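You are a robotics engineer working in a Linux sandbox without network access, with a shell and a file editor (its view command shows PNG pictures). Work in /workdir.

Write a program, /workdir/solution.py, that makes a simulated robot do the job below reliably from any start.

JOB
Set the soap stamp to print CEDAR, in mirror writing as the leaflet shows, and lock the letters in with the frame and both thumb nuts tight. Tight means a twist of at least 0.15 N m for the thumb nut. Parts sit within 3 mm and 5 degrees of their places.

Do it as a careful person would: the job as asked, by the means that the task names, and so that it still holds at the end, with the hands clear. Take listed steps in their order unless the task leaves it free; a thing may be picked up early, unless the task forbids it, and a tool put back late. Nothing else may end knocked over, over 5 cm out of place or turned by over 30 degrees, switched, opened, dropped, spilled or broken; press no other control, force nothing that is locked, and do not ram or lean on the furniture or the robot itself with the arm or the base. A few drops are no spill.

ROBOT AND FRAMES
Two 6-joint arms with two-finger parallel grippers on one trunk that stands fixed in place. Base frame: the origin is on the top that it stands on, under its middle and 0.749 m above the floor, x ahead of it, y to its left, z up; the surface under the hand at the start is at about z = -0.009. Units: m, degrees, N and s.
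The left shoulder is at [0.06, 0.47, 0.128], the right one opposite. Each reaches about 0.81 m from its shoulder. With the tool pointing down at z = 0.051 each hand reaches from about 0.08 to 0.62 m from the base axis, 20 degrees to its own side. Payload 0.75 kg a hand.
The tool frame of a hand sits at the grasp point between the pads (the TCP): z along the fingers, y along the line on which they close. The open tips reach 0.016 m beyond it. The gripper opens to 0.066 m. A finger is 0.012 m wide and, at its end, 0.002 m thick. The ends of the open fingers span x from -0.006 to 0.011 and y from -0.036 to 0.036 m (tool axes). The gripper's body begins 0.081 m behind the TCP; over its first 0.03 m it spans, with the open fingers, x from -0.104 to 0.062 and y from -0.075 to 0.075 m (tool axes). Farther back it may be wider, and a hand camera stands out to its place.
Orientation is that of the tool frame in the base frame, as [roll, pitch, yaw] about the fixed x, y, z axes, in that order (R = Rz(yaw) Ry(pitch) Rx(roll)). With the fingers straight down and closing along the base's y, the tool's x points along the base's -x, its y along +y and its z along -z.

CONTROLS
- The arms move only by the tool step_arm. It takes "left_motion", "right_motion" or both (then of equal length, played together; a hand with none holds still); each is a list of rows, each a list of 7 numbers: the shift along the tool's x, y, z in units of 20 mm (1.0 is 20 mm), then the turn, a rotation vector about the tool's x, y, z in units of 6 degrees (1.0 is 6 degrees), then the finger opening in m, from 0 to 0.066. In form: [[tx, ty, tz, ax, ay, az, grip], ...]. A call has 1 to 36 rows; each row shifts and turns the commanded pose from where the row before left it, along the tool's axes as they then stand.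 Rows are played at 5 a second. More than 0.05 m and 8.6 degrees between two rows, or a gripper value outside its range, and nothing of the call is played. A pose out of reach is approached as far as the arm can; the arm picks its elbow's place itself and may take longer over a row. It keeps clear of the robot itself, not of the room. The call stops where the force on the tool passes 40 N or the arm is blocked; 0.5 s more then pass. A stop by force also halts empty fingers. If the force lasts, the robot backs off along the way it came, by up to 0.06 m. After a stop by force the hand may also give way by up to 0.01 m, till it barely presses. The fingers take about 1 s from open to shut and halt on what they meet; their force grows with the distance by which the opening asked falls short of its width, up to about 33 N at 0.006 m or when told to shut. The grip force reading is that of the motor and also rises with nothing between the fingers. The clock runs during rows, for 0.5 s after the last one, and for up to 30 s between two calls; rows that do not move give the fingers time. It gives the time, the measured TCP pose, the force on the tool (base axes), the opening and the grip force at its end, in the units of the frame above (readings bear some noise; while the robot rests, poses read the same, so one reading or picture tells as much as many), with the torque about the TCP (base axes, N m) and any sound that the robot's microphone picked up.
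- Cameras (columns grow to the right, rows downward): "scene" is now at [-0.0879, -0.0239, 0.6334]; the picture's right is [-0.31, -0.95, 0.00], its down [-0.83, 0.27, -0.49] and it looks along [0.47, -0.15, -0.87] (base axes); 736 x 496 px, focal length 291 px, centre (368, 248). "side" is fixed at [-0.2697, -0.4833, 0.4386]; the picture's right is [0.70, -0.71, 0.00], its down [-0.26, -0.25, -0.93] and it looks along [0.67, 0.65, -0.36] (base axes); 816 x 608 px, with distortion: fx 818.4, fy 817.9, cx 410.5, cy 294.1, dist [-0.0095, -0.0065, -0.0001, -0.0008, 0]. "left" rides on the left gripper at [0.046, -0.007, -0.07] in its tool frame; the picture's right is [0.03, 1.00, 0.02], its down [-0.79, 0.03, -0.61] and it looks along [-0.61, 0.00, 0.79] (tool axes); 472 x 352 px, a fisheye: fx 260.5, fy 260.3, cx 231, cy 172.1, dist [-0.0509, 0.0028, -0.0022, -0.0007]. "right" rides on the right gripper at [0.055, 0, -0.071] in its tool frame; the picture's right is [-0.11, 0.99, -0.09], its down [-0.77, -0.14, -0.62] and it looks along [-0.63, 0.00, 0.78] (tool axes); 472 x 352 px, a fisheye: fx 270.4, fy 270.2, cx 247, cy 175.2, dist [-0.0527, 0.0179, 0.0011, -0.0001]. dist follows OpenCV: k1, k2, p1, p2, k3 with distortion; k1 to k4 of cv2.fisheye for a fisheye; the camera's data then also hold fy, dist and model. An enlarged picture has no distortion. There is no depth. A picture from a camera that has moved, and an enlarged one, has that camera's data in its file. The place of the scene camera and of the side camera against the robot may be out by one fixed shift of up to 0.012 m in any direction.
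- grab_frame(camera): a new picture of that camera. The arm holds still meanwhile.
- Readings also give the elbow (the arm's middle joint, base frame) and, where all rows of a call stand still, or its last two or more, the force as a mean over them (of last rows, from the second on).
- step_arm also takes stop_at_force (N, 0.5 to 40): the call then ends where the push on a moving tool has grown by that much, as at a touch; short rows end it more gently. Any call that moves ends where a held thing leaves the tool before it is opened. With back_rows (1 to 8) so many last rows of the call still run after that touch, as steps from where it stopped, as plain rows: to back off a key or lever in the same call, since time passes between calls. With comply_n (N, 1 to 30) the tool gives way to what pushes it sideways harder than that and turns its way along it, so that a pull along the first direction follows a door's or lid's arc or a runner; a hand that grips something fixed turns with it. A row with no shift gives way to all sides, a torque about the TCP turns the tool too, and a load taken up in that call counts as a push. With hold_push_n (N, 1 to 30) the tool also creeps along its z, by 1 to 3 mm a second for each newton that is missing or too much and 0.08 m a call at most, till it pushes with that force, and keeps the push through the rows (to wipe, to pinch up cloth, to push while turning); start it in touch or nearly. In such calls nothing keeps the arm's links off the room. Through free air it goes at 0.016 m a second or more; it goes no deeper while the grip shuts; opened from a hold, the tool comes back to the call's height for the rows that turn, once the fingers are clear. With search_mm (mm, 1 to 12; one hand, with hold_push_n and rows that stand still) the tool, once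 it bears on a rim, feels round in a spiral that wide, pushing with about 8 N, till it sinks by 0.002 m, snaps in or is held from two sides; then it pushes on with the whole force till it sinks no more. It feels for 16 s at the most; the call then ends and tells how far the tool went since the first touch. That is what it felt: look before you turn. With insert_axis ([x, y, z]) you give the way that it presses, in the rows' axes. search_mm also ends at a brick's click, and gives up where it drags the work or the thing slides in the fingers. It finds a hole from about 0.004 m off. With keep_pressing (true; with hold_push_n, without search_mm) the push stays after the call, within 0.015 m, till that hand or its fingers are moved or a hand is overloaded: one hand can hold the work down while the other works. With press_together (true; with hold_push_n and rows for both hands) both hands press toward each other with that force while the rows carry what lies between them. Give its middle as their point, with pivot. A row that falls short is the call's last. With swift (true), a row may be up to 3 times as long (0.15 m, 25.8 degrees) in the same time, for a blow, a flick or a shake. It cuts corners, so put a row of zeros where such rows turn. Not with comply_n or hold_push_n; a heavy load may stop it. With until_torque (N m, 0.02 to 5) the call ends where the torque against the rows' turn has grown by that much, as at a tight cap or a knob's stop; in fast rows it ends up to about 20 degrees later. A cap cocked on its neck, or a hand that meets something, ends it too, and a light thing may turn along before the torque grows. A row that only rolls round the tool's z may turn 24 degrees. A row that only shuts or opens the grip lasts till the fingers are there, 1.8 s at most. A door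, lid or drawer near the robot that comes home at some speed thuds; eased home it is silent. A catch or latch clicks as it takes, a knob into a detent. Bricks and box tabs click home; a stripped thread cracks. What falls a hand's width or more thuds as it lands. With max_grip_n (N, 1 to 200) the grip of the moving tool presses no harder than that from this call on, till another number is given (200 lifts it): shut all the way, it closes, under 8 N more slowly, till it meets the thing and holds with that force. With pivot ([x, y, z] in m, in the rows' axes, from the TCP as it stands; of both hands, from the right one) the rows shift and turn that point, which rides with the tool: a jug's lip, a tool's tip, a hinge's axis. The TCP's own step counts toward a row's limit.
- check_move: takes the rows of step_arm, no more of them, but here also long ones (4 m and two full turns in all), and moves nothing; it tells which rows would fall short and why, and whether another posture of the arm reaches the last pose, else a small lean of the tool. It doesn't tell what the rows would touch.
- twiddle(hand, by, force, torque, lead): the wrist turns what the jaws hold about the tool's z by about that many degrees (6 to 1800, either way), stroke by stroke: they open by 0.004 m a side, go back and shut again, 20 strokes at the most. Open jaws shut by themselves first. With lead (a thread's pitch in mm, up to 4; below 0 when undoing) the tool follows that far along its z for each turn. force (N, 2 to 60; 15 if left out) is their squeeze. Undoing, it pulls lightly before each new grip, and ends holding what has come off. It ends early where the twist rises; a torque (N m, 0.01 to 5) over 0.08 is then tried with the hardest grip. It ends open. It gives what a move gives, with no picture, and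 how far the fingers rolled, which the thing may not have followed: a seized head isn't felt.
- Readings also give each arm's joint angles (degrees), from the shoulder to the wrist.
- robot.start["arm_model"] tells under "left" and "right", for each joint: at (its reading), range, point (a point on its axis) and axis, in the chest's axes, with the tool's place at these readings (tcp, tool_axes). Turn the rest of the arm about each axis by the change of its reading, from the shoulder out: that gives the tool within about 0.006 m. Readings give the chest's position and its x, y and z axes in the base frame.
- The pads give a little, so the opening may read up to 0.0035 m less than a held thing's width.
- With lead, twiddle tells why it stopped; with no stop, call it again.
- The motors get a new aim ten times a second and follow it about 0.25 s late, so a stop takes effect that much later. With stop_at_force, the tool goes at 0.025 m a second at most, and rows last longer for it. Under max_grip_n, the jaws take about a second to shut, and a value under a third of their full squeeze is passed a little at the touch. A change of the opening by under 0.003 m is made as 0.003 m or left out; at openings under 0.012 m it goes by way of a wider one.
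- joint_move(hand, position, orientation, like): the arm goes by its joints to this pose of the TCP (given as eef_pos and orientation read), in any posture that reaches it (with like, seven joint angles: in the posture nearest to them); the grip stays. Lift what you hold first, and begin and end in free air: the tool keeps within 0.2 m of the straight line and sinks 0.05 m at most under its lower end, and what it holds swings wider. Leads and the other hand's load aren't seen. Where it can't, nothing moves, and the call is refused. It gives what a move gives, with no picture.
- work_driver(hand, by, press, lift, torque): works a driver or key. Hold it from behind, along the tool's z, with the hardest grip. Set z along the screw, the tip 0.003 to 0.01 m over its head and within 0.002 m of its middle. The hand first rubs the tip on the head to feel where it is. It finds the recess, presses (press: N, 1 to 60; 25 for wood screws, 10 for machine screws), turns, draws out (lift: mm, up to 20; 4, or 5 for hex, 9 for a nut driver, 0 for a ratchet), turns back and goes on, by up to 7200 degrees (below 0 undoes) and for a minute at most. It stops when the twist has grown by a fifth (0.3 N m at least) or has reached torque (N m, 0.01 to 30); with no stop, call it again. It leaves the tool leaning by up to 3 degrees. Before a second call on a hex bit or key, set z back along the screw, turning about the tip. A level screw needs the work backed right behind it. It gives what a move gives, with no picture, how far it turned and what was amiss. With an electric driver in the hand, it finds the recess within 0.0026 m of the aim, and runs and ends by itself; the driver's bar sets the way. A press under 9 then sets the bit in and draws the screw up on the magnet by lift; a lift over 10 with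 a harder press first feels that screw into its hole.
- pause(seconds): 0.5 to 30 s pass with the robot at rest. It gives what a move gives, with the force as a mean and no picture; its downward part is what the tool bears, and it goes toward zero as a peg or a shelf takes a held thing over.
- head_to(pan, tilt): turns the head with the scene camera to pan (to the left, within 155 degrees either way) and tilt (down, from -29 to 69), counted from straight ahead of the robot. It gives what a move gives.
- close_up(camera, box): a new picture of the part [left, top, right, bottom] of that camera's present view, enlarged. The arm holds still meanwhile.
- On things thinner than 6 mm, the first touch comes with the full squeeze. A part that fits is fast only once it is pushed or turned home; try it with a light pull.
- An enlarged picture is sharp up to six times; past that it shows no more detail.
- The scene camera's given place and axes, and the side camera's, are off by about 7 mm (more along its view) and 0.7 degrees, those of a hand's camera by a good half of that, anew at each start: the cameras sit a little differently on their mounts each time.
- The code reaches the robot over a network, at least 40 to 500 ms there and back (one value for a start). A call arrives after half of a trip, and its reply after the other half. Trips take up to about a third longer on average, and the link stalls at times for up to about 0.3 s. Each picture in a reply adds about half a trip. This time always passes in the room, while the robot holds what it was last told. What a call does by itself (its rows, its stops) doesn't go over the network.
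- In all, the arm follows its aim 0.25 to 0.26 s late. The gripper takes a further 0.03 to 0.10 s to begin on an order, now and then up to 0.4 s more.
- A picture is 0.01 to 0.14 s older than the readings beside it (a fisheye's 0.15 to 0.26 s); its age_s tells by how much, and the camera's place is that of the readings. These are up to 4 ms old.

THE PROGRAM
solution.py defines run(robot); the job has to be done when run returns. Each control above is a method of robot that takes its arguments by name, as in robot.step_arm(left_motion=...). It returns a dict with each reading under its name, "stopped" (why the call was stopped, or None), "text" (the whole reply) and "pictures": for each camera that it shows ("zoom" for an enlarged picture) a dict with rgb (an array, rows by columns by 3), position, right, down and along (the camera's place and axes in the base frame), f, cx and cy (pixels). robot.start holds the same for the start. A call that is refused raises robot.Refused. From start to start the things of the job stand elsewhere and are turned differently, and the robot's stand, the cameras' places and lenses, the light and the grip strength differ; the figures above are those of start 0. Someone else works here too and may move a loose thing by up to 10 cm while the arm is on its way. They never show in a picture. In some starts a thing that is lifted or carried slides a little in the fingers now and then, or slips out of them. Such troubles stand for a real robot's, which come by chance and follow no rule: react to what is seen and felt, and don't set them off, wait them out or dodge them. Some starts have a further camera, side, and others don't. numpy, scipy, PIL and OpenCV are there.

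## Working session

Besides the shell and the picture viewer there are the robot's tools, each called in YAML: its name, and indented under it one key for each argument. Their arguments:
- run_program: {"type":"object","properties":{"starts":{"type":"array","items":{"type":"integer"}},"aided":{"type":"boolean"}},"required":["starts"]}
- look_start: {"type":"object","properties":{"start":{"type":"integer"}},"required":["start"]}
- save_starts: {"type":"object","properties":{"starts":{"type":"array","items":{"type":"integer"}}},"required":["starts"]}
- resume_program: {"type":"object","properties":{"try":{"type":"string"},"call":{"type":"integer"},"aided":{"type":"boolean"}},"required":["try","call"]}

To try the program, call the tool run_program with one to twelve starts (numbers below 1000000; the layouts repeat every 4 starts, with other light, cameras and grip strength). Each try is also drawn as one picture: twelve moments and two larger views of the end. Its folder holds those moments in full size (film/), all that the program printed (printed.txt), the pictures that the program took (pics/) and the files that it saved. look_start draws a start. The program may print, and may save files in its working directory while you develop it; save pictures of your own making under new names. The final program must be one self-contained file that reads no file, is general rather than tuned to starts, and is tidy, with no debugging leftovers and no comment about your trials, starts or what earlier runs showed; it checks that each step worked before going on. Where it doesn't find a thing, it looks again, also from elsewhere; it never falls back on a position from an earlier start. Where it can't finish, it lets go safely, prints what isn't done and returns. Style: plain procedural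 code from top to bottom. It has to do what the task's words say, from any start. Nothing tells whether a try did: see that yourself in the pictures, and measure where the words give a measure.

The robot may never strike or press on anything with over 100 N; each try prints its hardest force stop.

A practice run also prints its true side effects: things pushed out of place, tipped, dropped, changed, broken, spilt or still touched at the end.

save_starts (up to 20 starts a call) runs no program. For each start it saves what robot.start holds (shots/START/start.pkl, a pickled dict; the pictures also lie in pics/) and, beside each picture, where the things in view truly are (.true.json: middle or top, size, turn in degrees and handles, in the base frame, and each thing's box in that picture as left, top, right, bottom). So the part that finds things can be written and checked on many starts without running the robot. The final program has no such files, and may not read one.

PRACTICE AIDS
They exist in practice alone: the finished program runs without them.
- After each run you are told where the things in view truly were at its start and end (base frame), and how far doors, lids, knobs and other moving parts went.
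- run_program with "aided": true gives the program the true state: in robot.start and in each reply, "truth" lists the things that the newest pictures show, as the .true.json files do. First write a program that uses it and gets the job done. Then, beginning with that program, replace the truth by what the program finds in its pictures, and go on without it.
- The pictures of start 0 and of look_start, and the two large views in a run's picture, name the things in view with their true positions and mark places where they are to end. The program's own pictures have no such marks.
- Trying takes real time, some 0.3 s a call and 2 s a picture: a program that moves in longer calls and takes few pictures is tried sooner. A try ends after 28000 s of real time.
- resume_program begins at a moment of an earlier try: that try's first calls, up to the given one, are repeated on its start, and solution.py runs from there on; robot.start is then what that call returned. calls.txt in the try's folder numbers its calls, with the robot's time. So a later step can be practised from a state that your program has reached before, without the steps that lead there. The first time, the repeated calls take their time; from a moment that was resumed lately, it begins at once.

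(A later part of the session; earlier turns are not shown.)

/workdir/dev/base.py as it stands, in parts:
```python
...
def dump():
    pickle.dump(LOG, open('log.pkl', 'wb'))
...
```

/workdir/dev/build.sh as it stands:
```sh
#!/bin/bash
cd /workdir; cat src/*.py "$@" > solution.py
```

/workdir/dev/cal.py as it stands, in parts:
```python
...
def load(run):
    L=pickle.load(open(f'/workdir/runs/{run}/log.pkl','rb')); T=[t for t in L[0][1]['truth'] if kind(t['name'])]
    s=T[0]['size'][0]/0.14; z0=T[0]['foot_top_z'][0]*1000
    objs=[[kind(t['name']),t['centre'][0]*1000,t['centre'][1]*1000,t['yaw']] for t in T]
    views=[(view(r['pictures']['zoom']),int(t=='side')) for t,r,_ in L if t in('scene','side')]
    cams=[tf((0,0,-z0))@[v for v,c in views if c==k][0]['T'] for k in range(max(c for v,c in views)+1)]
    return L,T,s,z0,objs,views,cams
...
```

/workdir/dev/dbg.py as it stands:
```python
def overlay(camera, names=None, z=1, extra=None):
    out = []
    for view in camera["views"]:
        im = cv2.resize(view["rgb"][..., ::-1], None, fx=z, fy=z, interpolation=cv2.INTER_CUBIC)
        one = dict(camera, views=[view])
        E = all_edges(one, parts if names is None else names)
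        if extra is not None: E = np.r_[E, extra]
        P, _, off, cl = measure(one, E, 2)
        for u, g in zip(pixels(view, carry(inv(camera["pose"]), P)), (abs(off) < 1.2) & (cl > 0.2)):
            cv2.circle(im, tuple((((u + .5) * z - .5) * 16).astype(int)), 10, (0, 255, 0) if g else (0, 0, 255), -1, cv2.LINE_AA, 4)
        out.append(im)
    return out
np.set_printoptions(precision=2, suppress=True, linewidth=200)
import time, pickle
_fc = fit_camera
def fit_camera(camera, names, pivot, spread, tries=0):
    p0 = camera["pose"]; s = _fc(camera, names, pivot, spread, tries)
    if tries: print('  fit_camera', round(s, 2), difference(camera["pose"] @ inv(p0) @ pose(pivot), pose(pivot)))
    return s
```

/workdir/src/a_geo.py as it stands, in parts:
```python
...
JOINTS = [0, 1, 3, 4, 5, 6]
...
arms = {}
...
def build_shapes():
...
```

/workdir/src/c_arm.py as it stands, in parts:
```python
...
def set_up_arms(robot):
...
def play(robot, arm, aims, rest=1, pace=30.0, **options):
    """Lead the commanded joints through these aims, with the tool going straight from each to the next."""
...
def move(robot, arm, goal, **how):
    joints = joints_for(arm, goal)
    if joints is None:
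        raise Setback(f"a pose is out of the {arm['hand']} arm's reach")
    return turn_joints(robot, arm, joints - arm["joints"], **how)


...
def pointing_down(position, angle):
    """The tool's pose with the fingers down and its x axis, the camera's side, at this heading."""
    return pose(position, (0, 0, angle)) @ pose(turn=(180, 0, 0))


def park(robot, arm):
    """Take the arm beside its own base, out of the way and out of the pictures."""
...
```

```bash
cd /workdir && cat runs/006_start0/printed.txt runs/006_start2/printed.txt; cat > dev/an6.py <<'E'
import pickle, numpy as np
np.set_printoptions(precision=2, suppress=True, linewidth=200)
for s in (0,2):
    out = pickle.load(open(f'runs/006_start{s}/out.pkl','rb'))
    a0,q0,v0,T0 = out[0][1:5]
    print(s,'lag0',q0-a0,'vis-read',v0-q0, 'q', q0)
    for tag,a,q,v,T,t,sup in out:
        print(f'{tag:5}', 'dq',q-q0,'dT',(T-T0)[:3,3],'T-t',(T-t)[:3,3],round(sup,2))
E
python dev/an6.py
```

```text
True 1.1929099412063053 ['holder', 'frame', 'nut 1', 'nut 2', 'C', 'E', 'D', 'A', 'R', 'T', 'M'] 37.036173820495605
  fit_camera 0.91 [-5.4   0.72  6.65 -1.55  4.04 -2.79]
  fit_camera 0.87 [-1.54  0.55 -0.41  0.19  0.14 -0.21]
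  fit_camera 0.96 [-0.99 -2.12  1.21 -0.13  0.05  0.1 ]
  fit_camera 0.91 [-0.21  0.36 -1.65  0.34  0.14  0.04]
seat [-2.48  0.81  0.12 -0.06  0.27 -0.18] err [-1.96 -3.13 10.12 -0.05  0.09  0.48  1.95] [-0.48 -0.26 -0.78  3.87  2.35 -4.11  0.08  0.    0.15 -0.08 -0.01  0.2  -0.03  0.04]
  fit_camera 0.85 [-11.61 -14.67   5.35   0.68   5.12  -1.04]
  fit_camera 0.89 [1.53 0.36 0.61 0.06 0.14 0.08]
  fit_camera 0.94 [-1.52  0.06  0.13  0.16  0.06 -0.2 ]
  fit_camera 0.91 [-0.02 -0.73 -0.14  0.15  0.01 -0.11]
seat [-6.05  3.82  6.79  0.5  -0.01  0.03] err [-9.05 -5.46  8.75 -0.03  0.1  -0.05  2.44] [-1.88 -0.62 -0.6   4.55  3.6  -1.43  0.12  0.1   0.16 -0.09 -0.   -0.08 -0.12 -0.  ]
1.1645367355721177 76.09461426734924
{'holder': [276.2, 26.1, 6.9], 'C': [321.2, -137.0, 6.9], 'E': [299.0, 220.8, 7.0]}
True 1.2196184268207133 ['holder', 'frame', 'nut 1', 'nut 2', 'C', 'E', 'D', 'A', 'R', 'T', 'L', 'M'] 35.490784883499146
  fit_camera 0.89 [-13.06   7.17   2.42   1.66  -2.12   0.24]
  fit_camera 0.94 [ 1.11  5.04 -0.36  0.01 -0.04  0.03]
  fit_camera 0.9 [-1.22 -2.57 -1.09 -0.26 -0.02 -0.01]
  fit_camera 0.97 [2.23 0.37 0.47 0.03 0.05 0.09]
seat [ 6.72  2.95  0.12 -0.15  0.17 -0.18] err [-23.85  -1.16  16.61   0.06  -0.07   1.1    4.24] [ 1.75  0.59 -1.76 -2.67  1.32  1.46  0.03  0.04  0.36  0.   -0.02  0.13  0.07 -0.01]
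  fit_camera 0.87 [-6.01 -2.69  6.69  0.28 -1.05 -0.77]
  fit_camera 0.9 [-1.76  0.83  1.71  0.06  0.09  0.04]
  fit_camera 0.93 [-0.98  1.66  0.8  -0.01 -0.11 -0.01]
  fit_camera 0.92 [ 1.3  -0.08  0.27 -0.22  0.21 -0.02]
seat [ 1.74 -1.69 -3.82  0.3  -0.01  0.48] err [-31.87   0.67  19.87   0.02  -0.07   0.1    4.33] [ 0.14 -0.11 -0.61 -0.8   0.09 -0.12  0.04 -0.03  0.42  0.18 -0.02 -0.04 -0.1  -0.01]
1.1690444332270495 70.66634130477905
{'holder': [230.9, 81.5, 6.2], 'C': [317.5, -37.0, 6.1], 'E': [290.4, 279.1, 6.1]}
0 lag0 [-0.23 -0.27  1.88  0.06 -0.35  0.1 ] vis-read [ 0.05 -0.43  0.91 -0.04 -0.71 -0.09] q [68.39 41.44 57.32 -4.6  78.91 -5.3 ]
0     dq [0. 0. 0. 0. 0. 0.] dT [0. 0. 0.] T-t [-0.71 -0.74 -0.72] 0.97
still dq [0. 0. 0. 0. 0. 0.] dT [-0.03 -0.01 -0.02] T-t [-0.73 -0.75 -0.74] 0.96
still dq [0. 0. 0. 0. 0. 0.] dT [-0.02 -0.01 -0.03] T-t [-0.73 -0.75 -0.75] 0.97
j0    dq [ 0.04  0.26 -0.4   0.01  0.12 -0.01] dT [-0.13  1.07 -0.31] T-t [-0.83 -0.81 -0.69] 0.97
j0    dq [ 0.16  0.42 -0.66  0.01  0.19 -0.01] dT [-0.87  2.09 -0.64] T-t [-0.87 -0.86 -0.88] 0.96
j0    dq [ 0.3   0.53 -0.82 -0.    0.31 -0.1 ] dT [-1.9   2.93 -0.98] T-t [-0.71 -0.63 -0.95] 0.96
j0    dq [ 0.3   0.53 -0.82 -0.    0.31 -0.1 ] dT [-1.92  2.94 -0.99] T-t [-0.73 -0.62 -0.96] 0.96
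j0    dq [ 0.4   0.55 -0.83 -0.01  0.29 -0.1 ] dT [-2.75  3.29 -1.04] T-t [-0.86 -0.71 -0.93] 0.96
j0    dq [ 0.51  0.56 -0.84 -0.01  0.28 -0.1 ] dT [-3.61  3.68 -1.  ] T-t [-0.74 -0.79 -0.8 ] 0.96
j0    dq [ 0.5   0.56 -0.84 -0.01  0.28 -0.1 ] dT [-3.61  3.69 -0.98] T-t [-0.83 -0.77 -0.78] 0.96
j3    dq [ 0.65  0.68 -1.02  0.    0.29 -0.01] dT [-4.78  4.79 -1.25] T-t [-0.89 -0.78 -0.86] 0.95
j3    dq [ 0.65  0.69 -1.13  0.01  0.37  0.  ] dT [-4.68  4.91 -0.63] T-t [-0.88 -0.81 -0.76] 0.96
j3    dq [ 0.77  0.69 -1.13 -0.02  0.38  0.1 ] dT [-5.63  5.33 -0.64] T-t [-0.79 -0.81 -0.76] 0.96
j3    dq [ 0.78  0.69 -1.14 -0.02  0.37  0.11] dT [-5.62  5.31 -0.65] T-t [-0.78 -0.9  -0.77] 0.96
j3    dq [ 0.78  0.69 -1.14 -0.02  0.37  0.11] dT [-5.62  5.31 -0.61] T-t [-0.78 -0.9  -0.74] 0.96
j3    dq [ 0.8   0.66 -1.1   0.31  0.12  0.1 ] dT [-6.49  6.65 -0.64] T-t [-0.67 -0.73 -0.78] 0.95
j3    dq [ 0.8   0.66 -1.1   0.31  0.12  0.1 ] dT [-6.52  6.69 -0.62] T-t [-0.7  -0.69 -0.77] 0.94
j3    dq [ 0.8   0.66 -1.1   0.31  0.12  0.1 ] dT [-6.51  6.68 -0.63] T-t [-0.68 -0.7  -0.77] 0.96
j3    dq [ 0.8   0.66 -1.1   0.31  0.12  0.1 ] dT [-6.52  6.63 -0.68] T-t [-0.7  -0.74 -0.82] 0.94
j4    dq [ 0.79  0.67 -1.1   0.3   0.12  0.1 ] dT [-6.51  6.66 -0.68] T-t [-0.78 -0.71 -0.82] 0.96
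j4    dq [ 0.79  0.67 -1.1   0.3   0.12  0.1 ] dT [-6.5   6.67 -0.66] T-t [-0.77 -0.7  -0.8 ] 0.95
j4    dq [ 0.79  0.67 -1.1   0.3   0.12  0.1 ] dT [-6.53  6.64 -0.67] T-t [-0.79 -0.73 -0.81] 0.94
j4    dq [ 0.79  0.89 -1.51  0.3   0.19  0.1 ] dT [-6.15  7.57 -0.45] T-t [-0.92 -0.92 -0.61] 0.95
j4    dq [ 0.79  0.89 -1.51  0.3   0.19  0.1 ] dT [-6.15  7.54 -0.5 ] T-t [-0.92 -0.95 -0.66] 0.96
j4    dq [ 0.79  0.89 -1.51  0.3   0.19  0.1 ] dT [-6.13  7.57 -0.47] T-t [-0.9  -0.92 -0.63] 0.97
j4    dq [ 0.86  0.89 -1.49  0.52 -0.29  0.1 ] dT [-6.66  9.67 -0.38] T-t [-0.7  -0.85 -0.43] 0.96
j4    dq [ 0.85  0.9  -1.58  0.51  0.01  0.1 ] dT [-6.92  9.16 -0.09] T-t [-0.82 -0.69 -0.58] 0.96
j2    dq [ 0.85  0.9  -1.58  0.51  0.01  0.1 ] dT [-6.92  9.15 -0.11] T-t [-0.81 -0.69 -0.6 ] 0.96
j2    dq [ 0.85  0.9  -1.58  0.51  0.01  0.1 ] dT [-6.91  9.18 -0.09] T-t [-0.8  -0.67 -0.57] 0.96
j2    dq [ 0.85  0.87 -1.32  0.51 -0.21  0.1 ] dT [-7.01  8.91 -1.28] T-t [-0.79 -0.7  -0.65] 0.97
j2    dq [ 0.88  0.87 -1.14  0.52 -0.32  0.1 ] dT [-7.21  8.52 -2.28] T-t [-0.6  -0.86 -0.76] 0.95
j2    dq [ 0.86  0.88 -0.78  0.52 -0.58  0.1 ] dT [-7.47  7.99 -4.14] T-t [-0.8  -0.75 -0.63] 0.95
j2    dq [ 0.86  0.87 -0.54  0.52 -0.62  0.1 ] dT [-7.76  7.17 -5.4 ] T-t [-0.72 -0.79 -0.72] 0.94
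j2    dq [ 0.86  0.87 -0.54  0.52 -0.62  0.1 ] dT [-7.75  7.16 -5.4 ] T-t [-0.71 -0.79 -0.72] 0.93
j2    dq [ 0.85  0.9  -0.44  0.52 -0.64  0.1 ] dT [-7.95  6.69 -5.97] T-t [-0.88 -0.85 -0.44] 0.95
j2    dq [ 0.88  0.88  0.08  0.49 -0.91  0.21] dT [-8.64  5.6  -8.51] T-t [-0.93 -0.87 -0.56] 0.95
j1    dq [ 0.89  0.88  0.1   0.5  -0.69  0.  ] dT [-8.96  4.85 -8.71] T-t [-0.84 -0.88 -0.6 ] 0.92
j1    dq [ 0.89  0.88  0.1   0.5  -0.69  0.  ] dT [-8.96  4.85 -8.7 ] T-t [-0.84 -0.88 -0.59] 0.95
j1    dq [ 0.89  0.88  0.1   0.5  -0.69  0.  ] dT [-8.96  4.84 -8.75] T-t [-0.84 -0.89 -0.64] 0.95
j1    dq [ 0.89  0.88  0.1   0.5  -0.69  0.  ] dT [-8.97  4.86 -8.73] T-t [-0.84 -0.87 -0.63] 0.95
j1    dq [ 0.88  0.89  0.09  0.49 -0.71  0.1 ] dT [-8.91  4.87 -8.66] T-t [-0.87 -0.93 -0.56] 0.95
j1    dq [ 0.88  0.95 -0.02  0.49 -0.7   0.1 ] dT [-8.76  5.18 -8.7 ] T-t [-0.85 -0.95 -0.56] 0.94
j1    dq [ 0.88  0.95 -0.02  0.49 -0.7   0.1 ] dT [-8.75  5.2  -8.67] T-t [-0.83 -0.93 -0.53] 0.94
j1    dq [ 0.88  0.95 -0.02  0.49 -0.7   0.1 ] dT [-8.77  5.2  -8.67] T-t [-0.85 -0.92 -0.53] 0.95
2 lag0 [-0.31  0.55  0.68 -0.05  0.04 -0.05] vis-read [-0.16  0.13  0.35 -0.09 -0.51 -0.05] q [ 65.03  17.57  96.74   2.82  65.85 -14.5 ]
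0     dq [0. 0. 0. 0. 0. 0.] dT [0. 0. 0.] T-t [ 1.24  0.87 -2.61] 1.0
still dq [0. 0. 0. 0. 0. 0.] dT [0.01 0.01 0.01] T-t [ 1.24  0.88 -2.61] 1.0
still dq [0. 0. 0. 0. 0. 0.] dT [ 0.01 -0.    0.01] T-t [ 1.25  0.87 -2.61] 1.0
j0    dq [ 0.09  0.02 -0.27 -0.01  0.04 -0.  ] dT [-0.1  -1.48  1.02] T-t [ 1.23  0.87 -2.74] 1.0
j0    dq [ 0.27  0.02 -0.25 -0.01  0.05  0.01] dT [-1.1  -1.94  1.02] T-t [ 1.44  0.85 -2.64] 1.0
j0    dq [ 0.39  0.01 -0.26 -0.01  0.05  0.1 ] dT [-1.88 -2.27  1.04] T-t [ 1.46  0.91 -2.71] 1.0
j0    dq [ 0.47  0.03 -0.25 -0.02  0.04  0.2 ] dT [-2.72 -2.63  1.04] T-t [ 1.16  0.76 -2.54] 1.0
j0    dq [ 0.62  0.01 -0.26  0.    0.05  0.1 ] dT [-3.52 -2.98  1.06] T-t [ 1.4   0.91 -2.69] 1.0
j0    dq [ 0.62  0.01 -0.26  0.    0.05  0.1 ] dT [-3.54 -2.98  1.04] T-t [ 1.39  0.91 -2.71] 1.0
j0    dq [ 0.76  0.04 -0.26 -0.01  0.04  0.11] dT [-4.36 -3.33  1.05] T-t [ 1.53  0.98 -2.53] 1.0
j3    dq [ 0.89 -0.01 -0.25 -0.    0.07  0.11] dT [-5.24 -3.71  1.05] T-t [ 1.59  0.85 -2.76] 1.0
j3    dq [ 0.89 -0.01 -0.25 -0.    0.07  0.11] dT [-5.25 -3.72  1.05] T-t [ 1.59  0.85 -2.77] 1.0
j3    dq [ 0.89 -0.01 -0.25 -0.    0.07  0.11] dT [-5.24 -3.72  1.06] T-t [ 1.59  0.85 -2.75] 1.0
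j3    dq [ 0.86  0.01 -0.27  0.27  0.05  0.1 ] dT [-6.01 -4.03  1.05] T-t [ 1.33  0.97 -2.76] 1.0
j3    dq [ 0.86  0.01 -0.27  0.27  0.05  0.1 ] dT [-6.01 -4.03  1.04] T-t [ 1.33  0.97 -2.76] 1.0
j3    dq [ 0.86  0.01 -0.27  0.27  0.05  0.1 ] dT [-6.01 -4.03  1.05] T-t [ 1.32  0.96 -2.75] 1.0
j3    dq [ 0.86  0.01 -0.27  0.27  0.05  0.1 ] dT [-6.01 -4.03  1.05] T-t [ 1.33  0.97 -2.75] 1.0
j3    dq [ 0.87  0.02 -0.28  0.28  0.04  0.1 ] dT [-6.02 -4.06  1.05] T-t [ 1.41  1.02 -2.75] 1.0
j3    dq [ 0.84  0.03 -0.27  0.56  0.04  0.09] dT [-6.75 -4.39  1.06] T-t [ 1.34  0.97 -2.63] 1.0
j4    dq [ 0.84  0.03 -0.27  0.56  0.04  0.09] dT [-6.78 -4.32  1.05] T-t [ 1.3   1.04 -2.64] 1.0
j4    dq [ 0.84  0.03 -0.27  0.56  0.04  0.09] dT [-6.78 -4.33  1.05] T-t [ 1.31  1.03 -2.63] 1.0
j4    dq [ 0.86  0.02 -0.27  0.57 -0.46  0.1 ] dT [-6.04 -6.1   1.08] T-t [ 1.46  0.89 -2.7 ] 1.0
j4    dq [ 0.86  0.02 -0.27  0.57 -0.46  0.1 ] dT [-6.05 -6.08  1.07] T-t [ 1.46  0.91 -2.7 ] 1.0
j4    dq [ 0.86  0.02 -0.27  0.57 -0.46  0.1 ] dT [-6.05 -6.09  1.06] T-t [ 1.45  0.91 -2.71] 1.0
j4    dq [ 0.86  0.02 -0.27  0.57 -0.46  0.1 ] dT [-6.05 -6.09  1.07] T-t [ 1.46  0.9  -2.71] 1.0
j4    dq [ 0.86  0.02 -0.27  0.57 -0.46  0.1 ] dT [-6.05 -6.09  1.07] T-t [ 1.46  0.9  -2.7 ] 1.0
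j4    dq [ 0.86  0.02 -0.27  0.57 -0.46  0.1 ] dT [-6.04 -6.09  1.07] T-t [ 1.47  0.91 -2.7 ] 1.0
j2    dq [ 0.86  0.02 -0.27  0.57 -0.46  0.1 ] dT [-6.05 -6.09  1.06] T-t [ 1.46  0.9  -2.71] 1.0
j2    dq [ 0.86  0.02 -0.27  0.57 -0.56  0.1 ] dT [-5.93 -6.36  1.1 ] T-t [ 1.49  0.94 -2.66] 1.0
j2    dq [ 0.86  0.02 -0.27  0.57 -0.56  0.1 ] dT [-5.93 -6.36  1.09] T-t [ 1.48  0.94 -2.68] 1.0
j2    dq [ 0.85 -0.   -0.25  0.57 -0.83  0.1 ] dT [-5.62 -7.11  1.08] T-t [ 1.41  0.96 -2.75] 1.0
j2    dq [ 0.85  0.01 -0.16  0.57 -0.85  0.1 ] dT [-5.81 -6.69  0.58] T-t [ 1.33  0.96 -2.77] 1.0
j2    dq [ 0.87  0.02 -0.14  0.58 -0.64  0.1 ] dT [-6.19 -6.04  0.55] T-t [ 1.49  0.91 -2.61] 1.0
j2    dq [ 0.88  0.02 -0.14  0.59 -0.64  0.1 ] dT [-6.2  -6.04  0.54] T-t [ 1.56  0.91 -2.61] 1.0
j2    dq [ 0.88  0.01 -0.05  0.59 -0.64  0.1 ] dT [-6.37 -5.66  0.18] T-t [ 1.59  0.88 -2.57] 1.0
j2    dq [ 0.88  0.01 -0.05  0.59 -0.64  0.1 ] dT [-6.37 -5.65  0.18] T-t [ 1.59  0.88 -2.58] 1.0
j1    dq [ 0.86  0.01 -0.04  0.67 -0.64  0.09] dT [-6.5  -5.75  0.19] T-t [ 1.58  0.8  -2.55] 1.0
j1    dq [ 0.88  0.01 -0.    0.67 -0.61  0.1 ] dT [-6.66 -5.36 -0.15] T-t [ 1.68  0.94 -2.68] 1.0
j1    dq [ 0.85  0.02  0.29  0.67 -0.82  0.09] dT [-7.01 -4.58 -1.36] T-t [ 1.46  0.84 -2.49] 1.0
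j1    dq [ 0.85  0.02  0.28  0.67 -0.82  0.09] dT [-7.   -4.57 -1.35] T-t [ 1.47  0.83 -2.48] 1.0
j1    dq [ 0.87  0.02  0.36  0.68 -0.84  0.09] dT [-7.28 -4.38 -1.72] T-t [ 1.49  0.77 -2.46] 1.0
j1    dq [ 0.87  0.02  0.36  0.68 -0.84  0.09] dT [-7.28 -4.38 -1.72] T-t [ 1.49  0.77 -2.46] 1.0
j1    dq [ 0.9   0.39  0.33  0.7  -0.64  0.1 ] dT [-8.1  -4.13 -0.16] T-t [1.3  0.29 1.68] 0.57
j1    dq [ 0.9   0.39  0.33  0.7  -0.64  0.1 ] dT [-7.53 -3.97 -0.4 ] T-t [1.88 0.45 1.44] 0.59
```

View /workdir/runs/006_start0/ov.png

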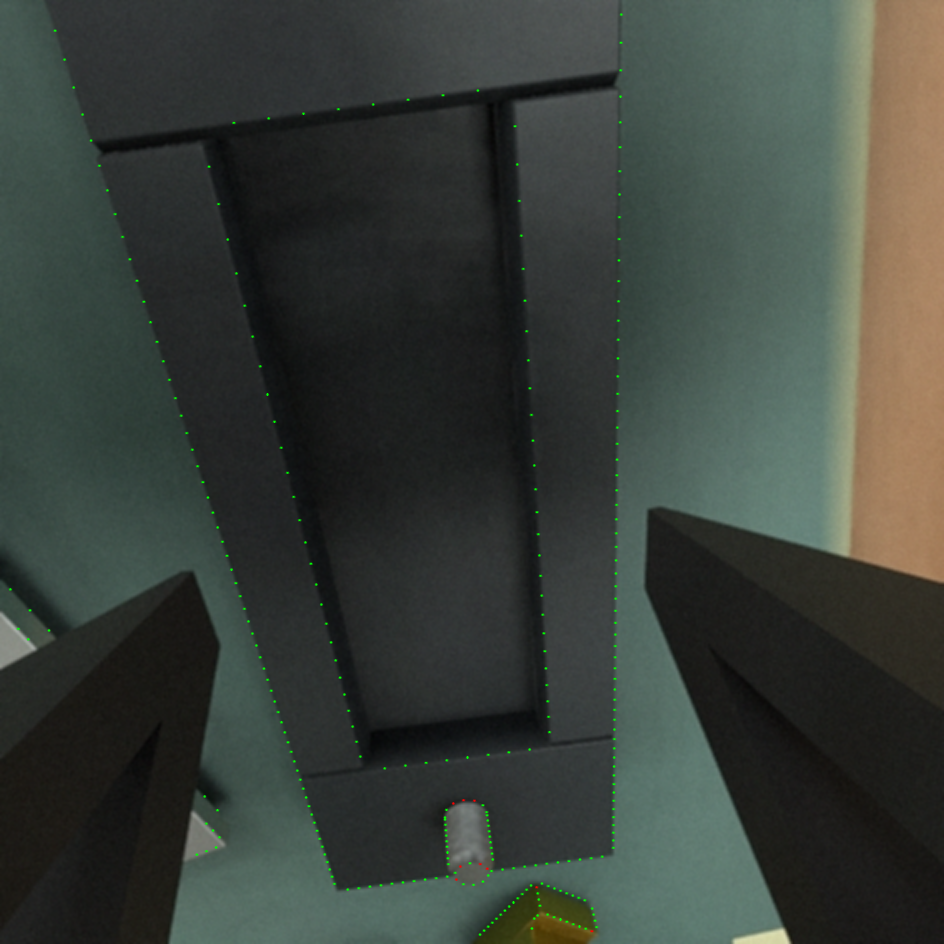

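View /workdir/start0/pics/000_scene.png

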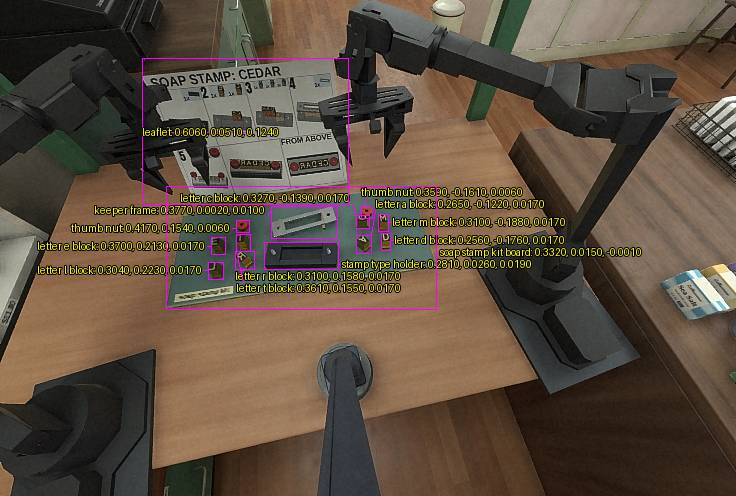

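```bash
cd /workdir && cat > dev/e5.py <<'E'
def run(robot):
    t0 = time.time(); build_shapes(); set_up_arms(robot)
    for a in arms.values(): park(robot, a)
    arm = arms['right']; out = []
    P = np.array([0.28, 0.0, 0.10])
    def log(tag, r, cmd):
        out.append((tag, np.array(cmd, float), np.array(r['right_eef_pos'])*1000, np.array(r['right_orientation']), np.array(r['right_joint angles'])[JOINTS], r['text']))
    def jm(p, tag):
        log(tag, robot.joint_move(hand='right', position=(P+np.array(p)/1000).tolist(), orientation=[180, 0, 0+180]), p)
    def st(d, tag, n=1, rest=1):
        c = out[-1][1]+np.array(d)*n
        log(tag, robot.step_arm(right_motion=[[-d[0]/20, d[1]/20, -d[2]/20, 0, 0, 0, 0.05]]*n+[[0, 0, 0, 0, 0, 0, 0.05]]*rest), c)
    jm((0, 0, 30), 'jm'); st((0, 0, -10), 'down', 3)
    for i in range(6): st((0.001, 0, 0), 'tiny')
    for i in range(20): st((0.6, 0, 0), 'x+.6')
    for i in range(24): st((-0.3, 0, 0), 'x-.3')
    for i in range(20): st((0, 0.4, 0), 'y+.4')
    for i in range(20): st((0, -0.4, 0), 'y-.4')
    for i in range(16): st((0, 0, -0.4), 'z-.4')
    for i in range(14):
        st((0, 0, 10), 'up', 3); st((0.2, 0, 0), 'side'); st((0, 0, -5), 'dn', 6)
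    for i in range(14): jm((i*0.3, 0, 0), 'jm')
    for i in range(14): jm((4, i*0.3, 0), 'jm')
    pickle.dump(out, open('out.pkl', 'wb')); print(time.time()-t0)
E
dev/build.sh dev/dbg.py dev/e5.py
```

```text
(no output)
```

run_program:
  starts: [0]

```text
start 0: the program ran to its end; ended at 259 s after 180 calls; force stops 0; side effects: none; picture: runs/007_start0/film.png
truly, at the start (base frame, m): stamp type holder middle [0.281, 0.026, 0.019], turned -107.0 degrees; letter r block middle [0.31, 0.158, 0.017], turned -57.0 degrees; letter a block middle [0.265, -0.122, 0.017], turned 119.0 degrees; letter d block middle [0.256, -0.176, 0.017], turned 78.0 degrees; letter e block middle [0.37, 0.213, 0.017], turned 83.0 degrees; letter c block middle [0.327, -0.139, 0.017], turned 162.0 degrees; keeper frame middle [0.377, 0.002, 0.01], turned 91.0 degrees; thumb nut middle [0.417, 0.154, 0.006], turned 110.0 degrees; thumb nut middle [0.359, -0.161, 0.006], turned -36.0 degrees; letter t block middle [0.361, 0.155, 0.017], turned -99.0 degrees; letter l block middle [0.304, 0.223, 0.017], turned -98.0 degrees; letter m block middle [0.31, -0.188, 0.017], turned -99.0 degrees; soap stamp kit board middle [0.332, 0.015, -0.001], turned -99.0 degrees; leaflet middle [0.606, 0.051, 0.124], turned -98.0 degrees
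truly, at the end (base frame, m): stamp type holder middle [0.281, 0.026, 0.019], turned -107.0 degrees; letter r block middle [0.31, 0.158, 0.017], turned -57.0 degrees; letter a block middle [0.265, -0.122, 0.017], turned 119.0 degrees; letter d block middle [0.256, -0.176, 0.017], turned 78.0 degrees; letter e block middle [0.37, 0.213, 0.017], turned 83.0 degrees; letter c block middle [0.327, -0.139, 0.017], turned 162.0 degrees; keeper frame middle [0.377, 0.002, 0.01], turned 91.0 degrees; thumb nut middle [0.417, 0.154, 0.006], turned 110.0 degrees; thumb nut middle [0.359, -0.161, 0.006], turned -36.0 degrees; soap stamp kit board middle [0.332, 0.015, -0.001], turned -99.0 degrees; letter m block middle [0.31, -0.188, 0.017], turned -99.0 degrees; letter t block middle [0.361, 0.155, 0.017], turned -99.0 degrees; letter l block middle [0.304, 0.223, 0.017], turned -98.0 degrees; leaflet middle [0.606, 0.051, 0.124], turned -98.0 degrees
149.74066853523254
```

```bash
cd /workdir; cat > dev/an7.py <<'E'
import pickle, numpy as np, itertools
np.set_printoptions(precision=1, suppress=True, linewidth=250)
out = pickle.load(open('runs/007_start0/out.pkl','rb'))
print(out[3][-1]); print(out[-1][-1][:300])
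for tag,g in itertools.groupby([o for o in out if o[0] not in ('up','side')], key=lambda o:o[0]):
    g=list(g); C=np.array([o[1] for o in g]); P=np.array([o[2] for o in g])-[280,0,100]
    print(tag, 'cmd end', C[-1])
    for k in range(3): print('  ','xyz'[k],(P-C)[:,k])
E
python dev/an7.py
```

```text
time: 10.9
left_eef_pos: [0.2504, 0.4094, 0.2072]
left_orientation: [179.7, -0.9, 179.8]
left_contact_force: [7.4, -2.7, 4.4]
left_mean force: [6.59, -2.81, 4.52]
left_torque: [0.02, 0.32, 0.02]
left_finger_gap: 0.0661
left_grasp_force: 0.1
left_joint angles: [17.7, -29.7, 0.0, 121.8, 0.0, 88.9, 17.5]
left_elbow: [-0.0321, 0.499, 0.418]
right_eef_pos: [0.279, -0.0008, 0.0969]
right_orientation: [-179.4, -0.3, -179.9]
right_contact_force: [0.2, 1.1, 5.2]
right_mean force: [0.5, 1.61, 4.84]
right_torque: [-0.37, 0.06, 0.04]
right_finger_gap: 0.05
right_grasp_force: 0.1
right_joint angles: [65.0, 35.5, 0.0, 62.3, 0.1, 82.8, 64.8]
right_elbow: [0.154, -0.2681, 0.3379]
right joints allow a turn about the tool's z of: [110.0, -240.0]
chest position: [-0.0, 0.0001, 0.1281]
chest axes: [[1.0, 0.0, 0.0], [0.0, 1.0, 0.0], [0.0, 0.0, 1.0]]
head pan, tilt: [-18.3, 60.5]
time: 258.7
left_eef_pos: [0.2503, 0.4095, 0.207]
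left_orientation: [179.7, -0.9, 179.8]
left_contact_force: [5.8, -2.8, 4.1]
left_torque: [0.02, 0.29, 0.02]
left_finger_gap: 0.0661
left_grasp_force: 0.0
left_joint angles: [17.7, -29.7, 0.0, 121.9, -0.1, 88.8, 17.5]
left_elbow: [-0.032, 0.5001, 0.41
jm cmd end [ 0.  0. 30.]
   x [-2.6]
   y [-3.6]
   z [-7.7]
down cmd end [0. 0. 0.]
   x [-1.]
   y [-0.8]
   z [-3.1]
tiny cmd end [0. 0. 0.]
   x [-1. -1. -1. -1. -1. -1.]
   y [-0.8 -0.8 -0.8 -0.8 -0.8 -0.8]
   z [-3.1 -3.1 -3.1 -3.1 -3.1 -3.1]
x+.6 cmd end [12.  0.  0.]
   x [-1.6 -1.9 -1.9 -1.9 -2.5 -2.6 -2.7 -2.7 -2.5 -2.7 -1.5 -2.1 -2.2 -2.6 -3.2 -2.4 -3.  -2.  -2.6 -2. ]
   y [-0.8 -1.2 -1.5 -1.6 -1.6 -1.9 -2.2 -2.5 -2.9 -2.9 -2.8 -2.8 -1.9 -2.1 -2.1 -2.2 -2.2 -1.7 -1.7 -2. ]
   z [-3.1 -4.7 -4.5 -6.4 -6.4 -6.4 -6.3 -6.2 -6.5 -8.1 -7.6 -7.6 -7.1 -7.6 -7.6 -7.1 -7.1 -6.8 -6.8 -7.3]
x-.3 cmd end [4.8 0.  0. ]
   x [-1.7 -1.4 -1.1 -0.8 -0.5 -0.2  0.1  0.4  0.7  1.   1.3  1.6  1.9  0.8  1.1  1.4  0.4  0.5  0.8  1.1  1.4  1.7  1.   1.3]
   y [-2.  -2.  -2.  -2.  -2.  -2.  -2.  -2.  -2.  -1.9 -1.9 -1.9 -1.9 -2.6 -2.6 -2.5 -2.3 -2.6 -2.6 -2.6 -2.6 -2.6 -2.5 -2.5]
   z [ -7.3  -7.4  -7.4  -7.4  -7.4  -7.4  -7.4  -7.4  -7.4  -7.4  -7.4  -7.4  -7.4  -9.4  -9.4  -9.4 -10.4 -10.7 -10.7 -10.7 -10.7 -10.7 -11.1 -11.1]
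y+.4 cmd end [4.8 8.  0. ]
   x [ 1.3  1.2  1.2  1.2  1.   0.9 -0.1 -0.1  0.3  0.3  0.5  0.5  1.3  1.3  1.4  1.4  1.4  0.5  0.5  0.8]
   y [-2.9 -3.3 -3.7 -4.1 -4.4 -4.7 -3.4 -3.8 -3.4 -3.8 -3.7 -4.1 -3.2 -3.5 -3.3 -3.7 -4.1 -3.6 -4.  -3.5]
   z [-11.1 -11.1 -11.1 -11.1 -11.1 -11.1  -9.8  -9.8  -8.4  -8.4  -7.8  -7.8  -7.7  -7.7  -7.3  -7.3  -7.3  -6.6  -6.6  -7.5]
y-.4 cmd end [ 4.8 -0.   0. ]
   x [ 0.8  0.8  0.8  0.8  0.4  0.4  0.4 -0.  -0.  -0.  -0.  -0.8 -0.9 -0.9 -0.6 -1.5 -1.7 -1.3 -1.7 -1.7]
   y [-3.1 -2.7 -2.3 -1.9 -2.4 -2.  -1.6 -2.1 -1.7 -1.3 -1.  -1.6 -1.4 -1.  -0.9 -1.8 -1.9 -1.7 -2.1 -1.7]
   z [ -7.5  -7.5  -7.5  -7.5  -8.9  -8.9  -8.9 -10.8 -10.8 -10.8 -10.8 -13.  -13.5 -13.5 -13.9 -16.4 -18.2 -18.2 -19.5 -19.5]
z-.4 cmd end [ 4.8 -0.  -6.4]
   x [-1.7 -1.7 -1.7 -1.7 -1.7 -1.7 -1.7 -2.1 -2.1 -2.  -1.8 -1.6 -1.6 -1.8 -1.9 -1.9]
   y [-1.7 -1.7 -1.7 -1.6 -1.6 -1.6 -1.6 -2.8 -2.8 -2.8 -2.9 -2.3 -2.4 -2.6 -2.6 -2.5]
   z [-19.1 -18.7 -18.3 -18.6 -18.4 -18.  -17.6 -20.  -19.6 -19.2 -18.8 -18.4 -18.4 -18.4 -18.5 -18.6]
dn cmd end [ 7.6 -0.  -6.4]
   x [-2.1 -1.8 -1.3 -0.7 -0.8 -0.4 -1.  -1.1 -1.2 -1.3 -1.2 -1.1 -1.5 -1.8]
   y [-2.2 -1.8 -1.6 -1.7 -2.  -1.1 -1.8 -1.3 -1.4 -1.4 -1.7 -1.4 -1.4 -1.4]
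   z [-12.9 -11.8 -11.3 -11.1 -11.2 -10.3 -10.5  -9.9 -10.6  -9.9 -10.1  -9.3  -9.5  -9.2]
jm cmd end [4.  3.9 0. ]
   x [ 1.3  0.9  0.6  0.2 -0.1 -0.4 -0.7 -1.  -1.3 -1.7 -2.  -2.3 -2.5 -2.8 -2.9 -2.9 -2.9 -2.9 -2.  -2.  -1.6 -1.6 -1.6 -1.6 -1.6 -1.1 -1.  -0.7]
   y [-1.5 -1.6 -1.6 -1.8 -1.8 -1.8 -1.9 -1.9 -1.9 -2.5 -2.5 -2.5 -2.7 -2.7 -2.7 -3.  -3.3 -3.6 -3.  -3.3 -2.3 -2.6 -2.9 -3.2 -3.4 -3.  -3.  -2.8]
   z [-18.2 -18.2 -18.2 -18.2 -18.2 -18.2 -18.2 -18.2 -18.2 -17.9 -17.9 -17.9 -17.7 -17.7 -17.7 -17.7 -17.7 -17.7 -15.6 -15.6 -13.7 -13.6 -13.6 -13.6 -13.6 -11.2 -10.9 -10.4]
```

```bash
cd /workdir && cat > dev/e5.py <<'E'
def run(robot):
    t0 = time.time(); build_shapes(); set_up_arms(robot)
    for a in arms.values(): park(robot, a)
    arm = arms['right']; out = []
    def log(tag): out.append((tag, arm['aim'].copy(), arm['joints'].copy()))
    move(robot, arm, pointing_down((280, 0, 100), -100), rest=3); log('0')
    print(robot.check_move(right_motion=[[0, 0, 0, 0, 0, 0, .05]])['text'][:600])
    print(robot.check_move(right_motion=[[-30, 0, 0, 0, 0, 0, .05]])['text'][:600])
    def go(tag, *ds):
        a = arm['aim']; play(robot, arm, [a+np.array(d) for d in ds], rest=1); log(tag)
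    e = np.eye(6)
    for i in range(24): go('j4 .08', e[4]*-0.08)
    for i in range(16): go('j4 .2', e[4]*-0.2)
    for i in range(16): go('j3 .2', e[3]*0.2)
    for i in range(12): go('j4 wig', e[4]*1.2, e[4]*-0.05)
    for i in range(12): go('j3 wig', e[3]*-1.2, e[3]*0.05)
    for i in range(12): go('j1 .25', e[1]*0.25)
    pickle.dump(out, open('out.pkl', 'wb')); print(time.time()-t0)
E
dev/build.sh dev/dbg.py dev/e5.py; cat > dev/an8.py <<'E'
import pickle, numpy as np, itertools, sys
np.set_printoptions(precision=1, suppress=True, linewidth=250)
out = pickle.load(open(sys.argv[1]+'/out.pkl','rb'))
for tag,g in itertools.groupby(out, key=lambda o:o[0]):
    g=list(g); L=np.array([o[2]-o[1] for o in g])
    print(tag)
    for k in range(6): print('  ',k,' '.join('%3d'%round(v*100) for v in L[:,k]))
E
```

```text
(no output)
```

run_program:
  starts: [0]

```text
start 0: the program ran to its end; ended at 138 s after 97 calls; force stops 0; side effects: none; picture: runs/008_start0/film.png
truly, at the start (base frame, m): stamp type holder middle [0.281, 0.026, 0.019], turned -107.0 degrees; letter r block middle [0.31, 0.158, 0.017], turned -57.0 degrees; letter a block middle [0.265, -0.122, 0.017], turned 119.0 degrees; letter d block middle [0.256, -0.176, 0.017], turned 78.0 degrees; letter e block middle [0.37, 0.213, 0.017], turned 83.0 degrees; letter c block middle [0.327, -0.139, 0.017], turned 162.0 degrees; keeper frame middle [0.377, 0.002, 0.01], turned 91.0 degrees; thumb nut middle [0.417, 0.154, 0.006], turned 110.0 degrees; thumb nut middle [0.359, -0.161, 0.006], turned -36.0 degrees; letter t block middle [0.361, 0.155, 0.017], turned -99.0 degrees; letter l block middle [0.304, 0.223, 0.017], turned -98.0 degrees; letter m block middle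 [0.31, -0.188, 0.017], turned -99.0 degrees; soap stamp kit board middle [0.332, 0.015, -0.001], turned -99.0 degrees; leaflet middle [0.606, 0.051, 0.124], turned -98.0 degrees
truly, at the end (base frame, m): stamp type holder middle [0.281, 0.026, 0.019], turned -107.0 degrees; letter r block middle [0.31, 0.158, 0.017], turned -57.0 degrees; letter a block middle [0.265, -0.122, 0.017], turned 119.0 degrees; letter d block middle [0.256, -0.176, 0.017], turned 78.0 degrees; letter e block middle [0.37, 0.213, 0.017], turned 83.0 degrees; letter c block middle [0.327, -0.139, 0.017], turned 162.0 degrees; keeper frame middle [0.377, 0.002, 0.01], turned 91.0 degrees; thumb nut middle [0.417, 0.154, 0.006], turned 110.0 degrees; thumb nut middle [0.359, -0.161, 0.006], turned -36.0 degrees; soap stamp kit board middle [0.332, 0.015, -0.001], turned -99.0 degrees; letter t block middle [0.361, 0.155, 0.017], turned -99.0 degrees; letter m block middle [0.31, -0.188, 0.017], turned -99.0 degrees; letter l block middle [0.304, 0.223, 0.017], turned -98.0 degrees; leaflet middle [0.606, 0.051, 0.124], turned -98.0 degrees
every row is in reach
right hand would fall short: row 1 (row 1: the arm is stretched; short by 0.538 m and 0.0 degrees; no clear posture reaches the last pose from here)
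82.25500893592834
```

```bash
cd /workdir && python dev/an8.py runs/008_start0; tail -5 runs/008_start0/calls.txt | cut -c1-300
```

```text
0
   0 -11
   1  36
   2 113
   3   1
   4 -35
   5   6
j4 .08
   0 -12 -12 -12 -12 -12 -12 -11 -11 -12 -12 -12 -10 -10 -12 -12 -12 -12 -12 -11 -11 -11 -11 -11 -11
   1  54  56  56  56  56  56  69  70  70  70  70  78  78  73  73  73  73  73  72  72  72  72  71  71
   2  69  67  67  67  67  67  32  40  40  40  40  17  17  45  45  45  45  45  24  24  24  24  25  25
   3   1   0   0   0   0   0   1   1   1   1   1   1   1   1   1   1   1   1   1   1   1   1   1   1
   4   1 -14  -6   2  10  18  29  -5   3  11  19  25  33 -18 -10  -2   6  14  21  29  37  45  34  42
   5  -4  -4  -4  -4  -4  -4  -4  -4  -4  -4  -4  -4  -4  -4  -4  -4  -4  -4  -4  -4  -4  -4  -4  -4
j4 .2
   0 -15 -13 -13 -13 -12 -12 -13 -12 -12 -12 -13 -11 -11 -13 -13 -13
   1  72  88 103 104 104 102 101 103 103 102 104 103 103 106 104 103
   2   6 -13 -42 -38 -39 -25 -24 -24 -24 -23 -44 -45 -45 -45 -42 -31
   3   9  10   9  10  10  10  10  10  10  10   9  11  11  10  10  10
   4  63  61  84  38  57  23  44  42  62  74  82  71  91  80  64  45
   5  -5  -5  -5  -4  -4  -4  -4  -4  -4  -4  -4  -4  -4  -4  -4  -4
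j3 .2
   0 -13 -13 -12 -12 -12 -13 -13 -13 -13 -11 -11 -14 -13 -13 -13 -12
   1 104 104 103 103 104 105 102 102 102 105 105 106 108 107 107 106
   2 -22 -22 -19 -19 -21 -25 -19 -19 -19 -25 -24 -23 -21 -21 -21 -21
   3 -10 -30  -9 -29 -10 -30   0 -19 -39 -19 -39 -10 -30 -10 -30 -10
   4  34  34  37  37  35  51  27  27  27  41  42  22  23  23  23  24
   5  -4  -4  -4  -4  -4  -4  -4  -4  -4  -4  -4  -4  -4  -5  -5  -5
j4 wig
   0 -13 -13 -14 -14 -14 -14 -14 -13 -14 -13 -13 -12
   1 107 107 107 107 106 105 112 113 110 111 111 110
   2 -22 -23 -23 -19 -19 -22 -34 -26 -23 -18 -21 -22
   3 -11 -10 -10 -10 -10 -10 -10 -11 -10 -11 -10 -10
   4  78  72  77  65  60  93  98  81  71  49  82  77
   5   5  15 -14 -14 -14 -14 -14  -5  -4   5  15  -5
j3 wig
   0   8   8  11  10   8  10  10   9   8  11  12  10
   1 114 115 114 111 114 110 113 113 113 114 114 113
   2 -20 -20 -21 -21  -1  -4   8   8   9  10  14  18
   3 -55 -29 -44 -30 -45 -29 -14 -29 -45 -29 -53 -29
   4  65  55   5   6  -6  15 -25 -25 -25 -24 -20 -26
   5  26  15  26  25  15  15   5   6   5   5   6   5
j1 .25
   0   9   8   8   9   9   9   9   9   8  10   9   9
   1  87  86  61  71  71  70  74  76  79  78  74  71
   2  18  20  20  19  18  19  19  19  18  18  20  19
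   3 -30 -30 -30 -29 -30 -29 -29 -30 -30 -29 -30 -29
   4 -25 -16 -16 -19 -18 -18 -18 -26 -26 -28 -27 -24
   5   5   5   5   5   6   6   6   6   5   6   5  -4
93 132.8 s step_arm
94 134.2 s step_arm
95 135.5 s step_arm
96 136.8 s step_arm
97 138.2 s step_arm
```

```bash
cd /workdir && cat > dev/e5.py <<'E'
def run(robot):
    t0 = time.time(); build_shapes(); set_up_arms(robot)
    for a in arms.values(): park(robot, a)
    arm = arms['right']; out = []
    def log(tag): out.append((tag, arm['aim'].copy(), arm['joints'].copy()))
    move(robot, arm, pointing_down((280, 0, 100), -100), rest=3); log('0')
    def go(tag, *ds):
        a = arm['aim']; play(robot, arm, [a+np.array(d) for d in ds], rest=1); log(tag)
    e = np.eye(6)
    for i in range(8): go('j5 dither', e[5]*0.6, e[5]*0)
    for i in range(8): go('j5 dither big', e[5]*3, e[5]*0)
    for i in range(12): go('j4 same wig', e[4]*1.2, e[4]*0)
    for i in range(12): go('j4 same wig slow', e[4]*1.2, e[4]*0.6, e[4]*0.3, e[4]*0.15, e[4]*0.05, e[4]*0)
    for i in range(12): go('j4 same wig + j5', e[4]*1.2+e[5]*2, e[4]*0)
    for i in range(12): go('j4 wig, then j5', e[4]*1.2, e[4]*0, e[5]*2, e[5]*0)
    for i in range(12): go('j4 .1 + j5', e[4]*-0.1+e[5]*2, e[4]*-0.1)
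    for i in range(12): go('j3 same wig', e[3]*1.2, e[3]*0)
    pickle.dump(out, open('out.pkl', 'wb')); print(time.time()-t0)
E
dev/build.sh dev/dbg.py dev/e5.py
```

```text
(no output)
```

run_program:
  starts: [0]

```text
start 0: the program ran to its end; ended at 160 s after 91 calls; force stops 0; side effects: none; picture: runs/009_start0/film.png
truly, at the start (base frame, m): stamp type holder middle [0.281, 0.026, 0.019], turned -107.0 degrees; letter r block middle [0.31, 0.158, 0.017], turned -57.0 degrees; letter a block middle [0.265, -0.122, 0.017], turned 119.0 degrees; letter d block middle [0.256, -0.176, 0.017], turned 78.0 degrees; letter e block middle [0.37, 0.213, 0.017], turned 83.0 degrees; letter c block middle [0.327, -0.139, 0.017], turned 162.0 degrees; keeper frame middle [0.377, 0.002, 0.01], turned 91.0 degrees; thumb nut middle [0.417, 0.154, 0.006], turned 110.0 degrees; thumb nut middle [0.359, -0.161, 0.006], turned -36.0 degrees; letter t block middle [0.361, 0.155, 0.017], turned -99.0 degrees; letter l block middle [0.304, 0.223, 0.017], turned -98.0 degrees; letter m block middle [0.31, -0.188, 0.017], turned -99.0 degrees; soap stamp kit board middle [0.332, 0.015, -0.001], turned -99.0 degrees; leaflet middle [0.606, 0.051, 0.124], turned -98.0 degrees
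truly, at the end (base frame, m): stamp type holder middle [0.281, 0.026, 0.019], turned -107.0 degrees; letter r block middle [0.31, 0.158, 0.017], turned -57.0 degrees; letter a block middle [0.265, -0.122, 0.017], turned 119.0 degrees; letter d block middle [0.256, -0.176, 0.017], turned 78.0 degrees; letter e block middle [0.37, 0.213, 0.017], turned 83.0 degrees; letter c block middle [0.327, -0.139, 0.017], turned 162.0 degrees; keeper frame middle [0.377, 0.002, 0.01], turned 91.0 degrees; thumb nut middle [0.417, 0.154, 0.006], turned 110.0 degrees; thumb nut middle [0.359, -0.161, 0.006], turned -36.0 degrees; soap stamp kit board middle [0.332, 0.015, -0.001], turned -99.0 degrees; letter t block middle [0.361, 0.155, 0.017], turned -99.0 degrees; letter m block middle [0.31, -0.188, 0.017], turned -99.0 degrees; letter l block middle [0.304, 0.223, 0.017], turned -98.0 degrees; leaflet middle [0.606, 0.051, 0.124], turned -98.0 degrees
95.8843092918396
```

```bash
cd /workdir && python dev/an8.py runs/009_start0
```

```text
0
   0 -12
   1  37
   2 110
   3  -9
   4 -38
   5   6
j5 dither
   0 -14 -14 -14 -10 -10 -10 -10 -10
   1  47  48  48  63  63  64  64  64
   2  90  88  88  50  50  47  47  47
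   3 -10 -10 -10  -8  -8  -9  -9  -9
   4 -28 -20 -20  -6  -6   1   1   1
   5   6   6   6   6   6   6   6   6
j5 dither big
   0 -11 -11 -11 -11 -10 -11 -12 -14
   1  64  85  85  85  84  86  83  83
   2  48 -13 -13 -13 -12   6  58  59
   3  -9  -9  -9  -9  -9 -10  -9  -1
   4   2  50  50  50  42  39   3  -6
   5  16  -4   6  16  16   5  -4  -4
j4 same wig
   0 -15 -14 -13 -10 -12 -13 -13 -12 -14 -13 -13 -13
   1  83  83  83  83  82  87  81  81  86  83  83  84
   2  59  58  59  58  60  37  27  27  16  18  18  36
   3   9   9 -10  -9   0   0   0   1 -11 -10  -9 -10
   4  -6   3   3  32  35  59  53  52   9  33  42   1
   5  -5  -5   6   6   6   6   6   6   6   6   6  15
j4 same wig slow
   0 -14 -13 -13 -13 -13 -13  -5   0   1  -1   0   0
   1  85  85  87  86  84  84  87  84  85  84  86  87
   2  37  37  61  50  50  50  48  91  87  88  80  78
   3   0   9 -11 -10 -10   0 -21 -18  -9 -19 -19 -19
   4  41  11 -27  42  24   3  30 -35 -10  -8   3   0
   5   6  15  -4  -4   6   6  26   6   6  16  16  25
j4 same wig + j5
   0   7   8   7   8   9   9   8   8  10  11  10   8
   1  85  85  88  88  88  86  85  84  85  85  84  85
   2  75  76  80  79  79  68 116  87  88  88  90  68
   3 -30 -30 -20 -20 -20  -9 -20 -20  -9 -28 -19 -10
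   4  -1   0 -38   0   1   1 -80 -19 -58 -69 -56 -38
   5  55  55  36  15  45  16  26  26  15  45   5  26
j4 wig, then j5
   0   9  10   8  10  10   9   8   8  11   9  10  10
   1  86  86  86  85  85  84  86  84  86  84  85  86
   2  65  68  80  81  81  97  79  91  84  79  79  89
   3  -9  -9   0 -18  -9 -10 -20 -20 -18 -10  -8 -19
   4 -31 -39 -67 -56 -46 -39 -38 -75 -33 -18 -48 -69
   5  16  15  16   6  36  16  15  25  35  25  16   6
j4 .1 + j5
   0  10   9   8  11  11  11  11  11  11  10  11   8
   1  86  86  86  86  86  86  86  86  86  85  85  85
   2  89  90  90  86  85  87  87  98  98  95  96  97
   3 -19 -19 -20 -18 -19 -18 -19 -18 -18 -19 -18 -10
   4 -59 -77 -67 -71 -51 -50 -60 -79 -69 -51 -50 -69
   5  36   6  35  25  45  35  55  35  25  55  26  16
j3 same wig
   0  10   9   9  10   9  10  10  10   9  11  10   9
   1  85  86  85  85  86  85  85  85  85  82  86  86
   2 108 109 110 109  89  90  90  90  89 109 117 118
   3  -9   0   0   1   0   1   1   2   1   2   1   1
   4 -98 -98 -97 -97 -58 -68 -68 -67 -68 -67 -100 -89
   5  16  25  16  16  16  16  16   6   6   6   6   6
```

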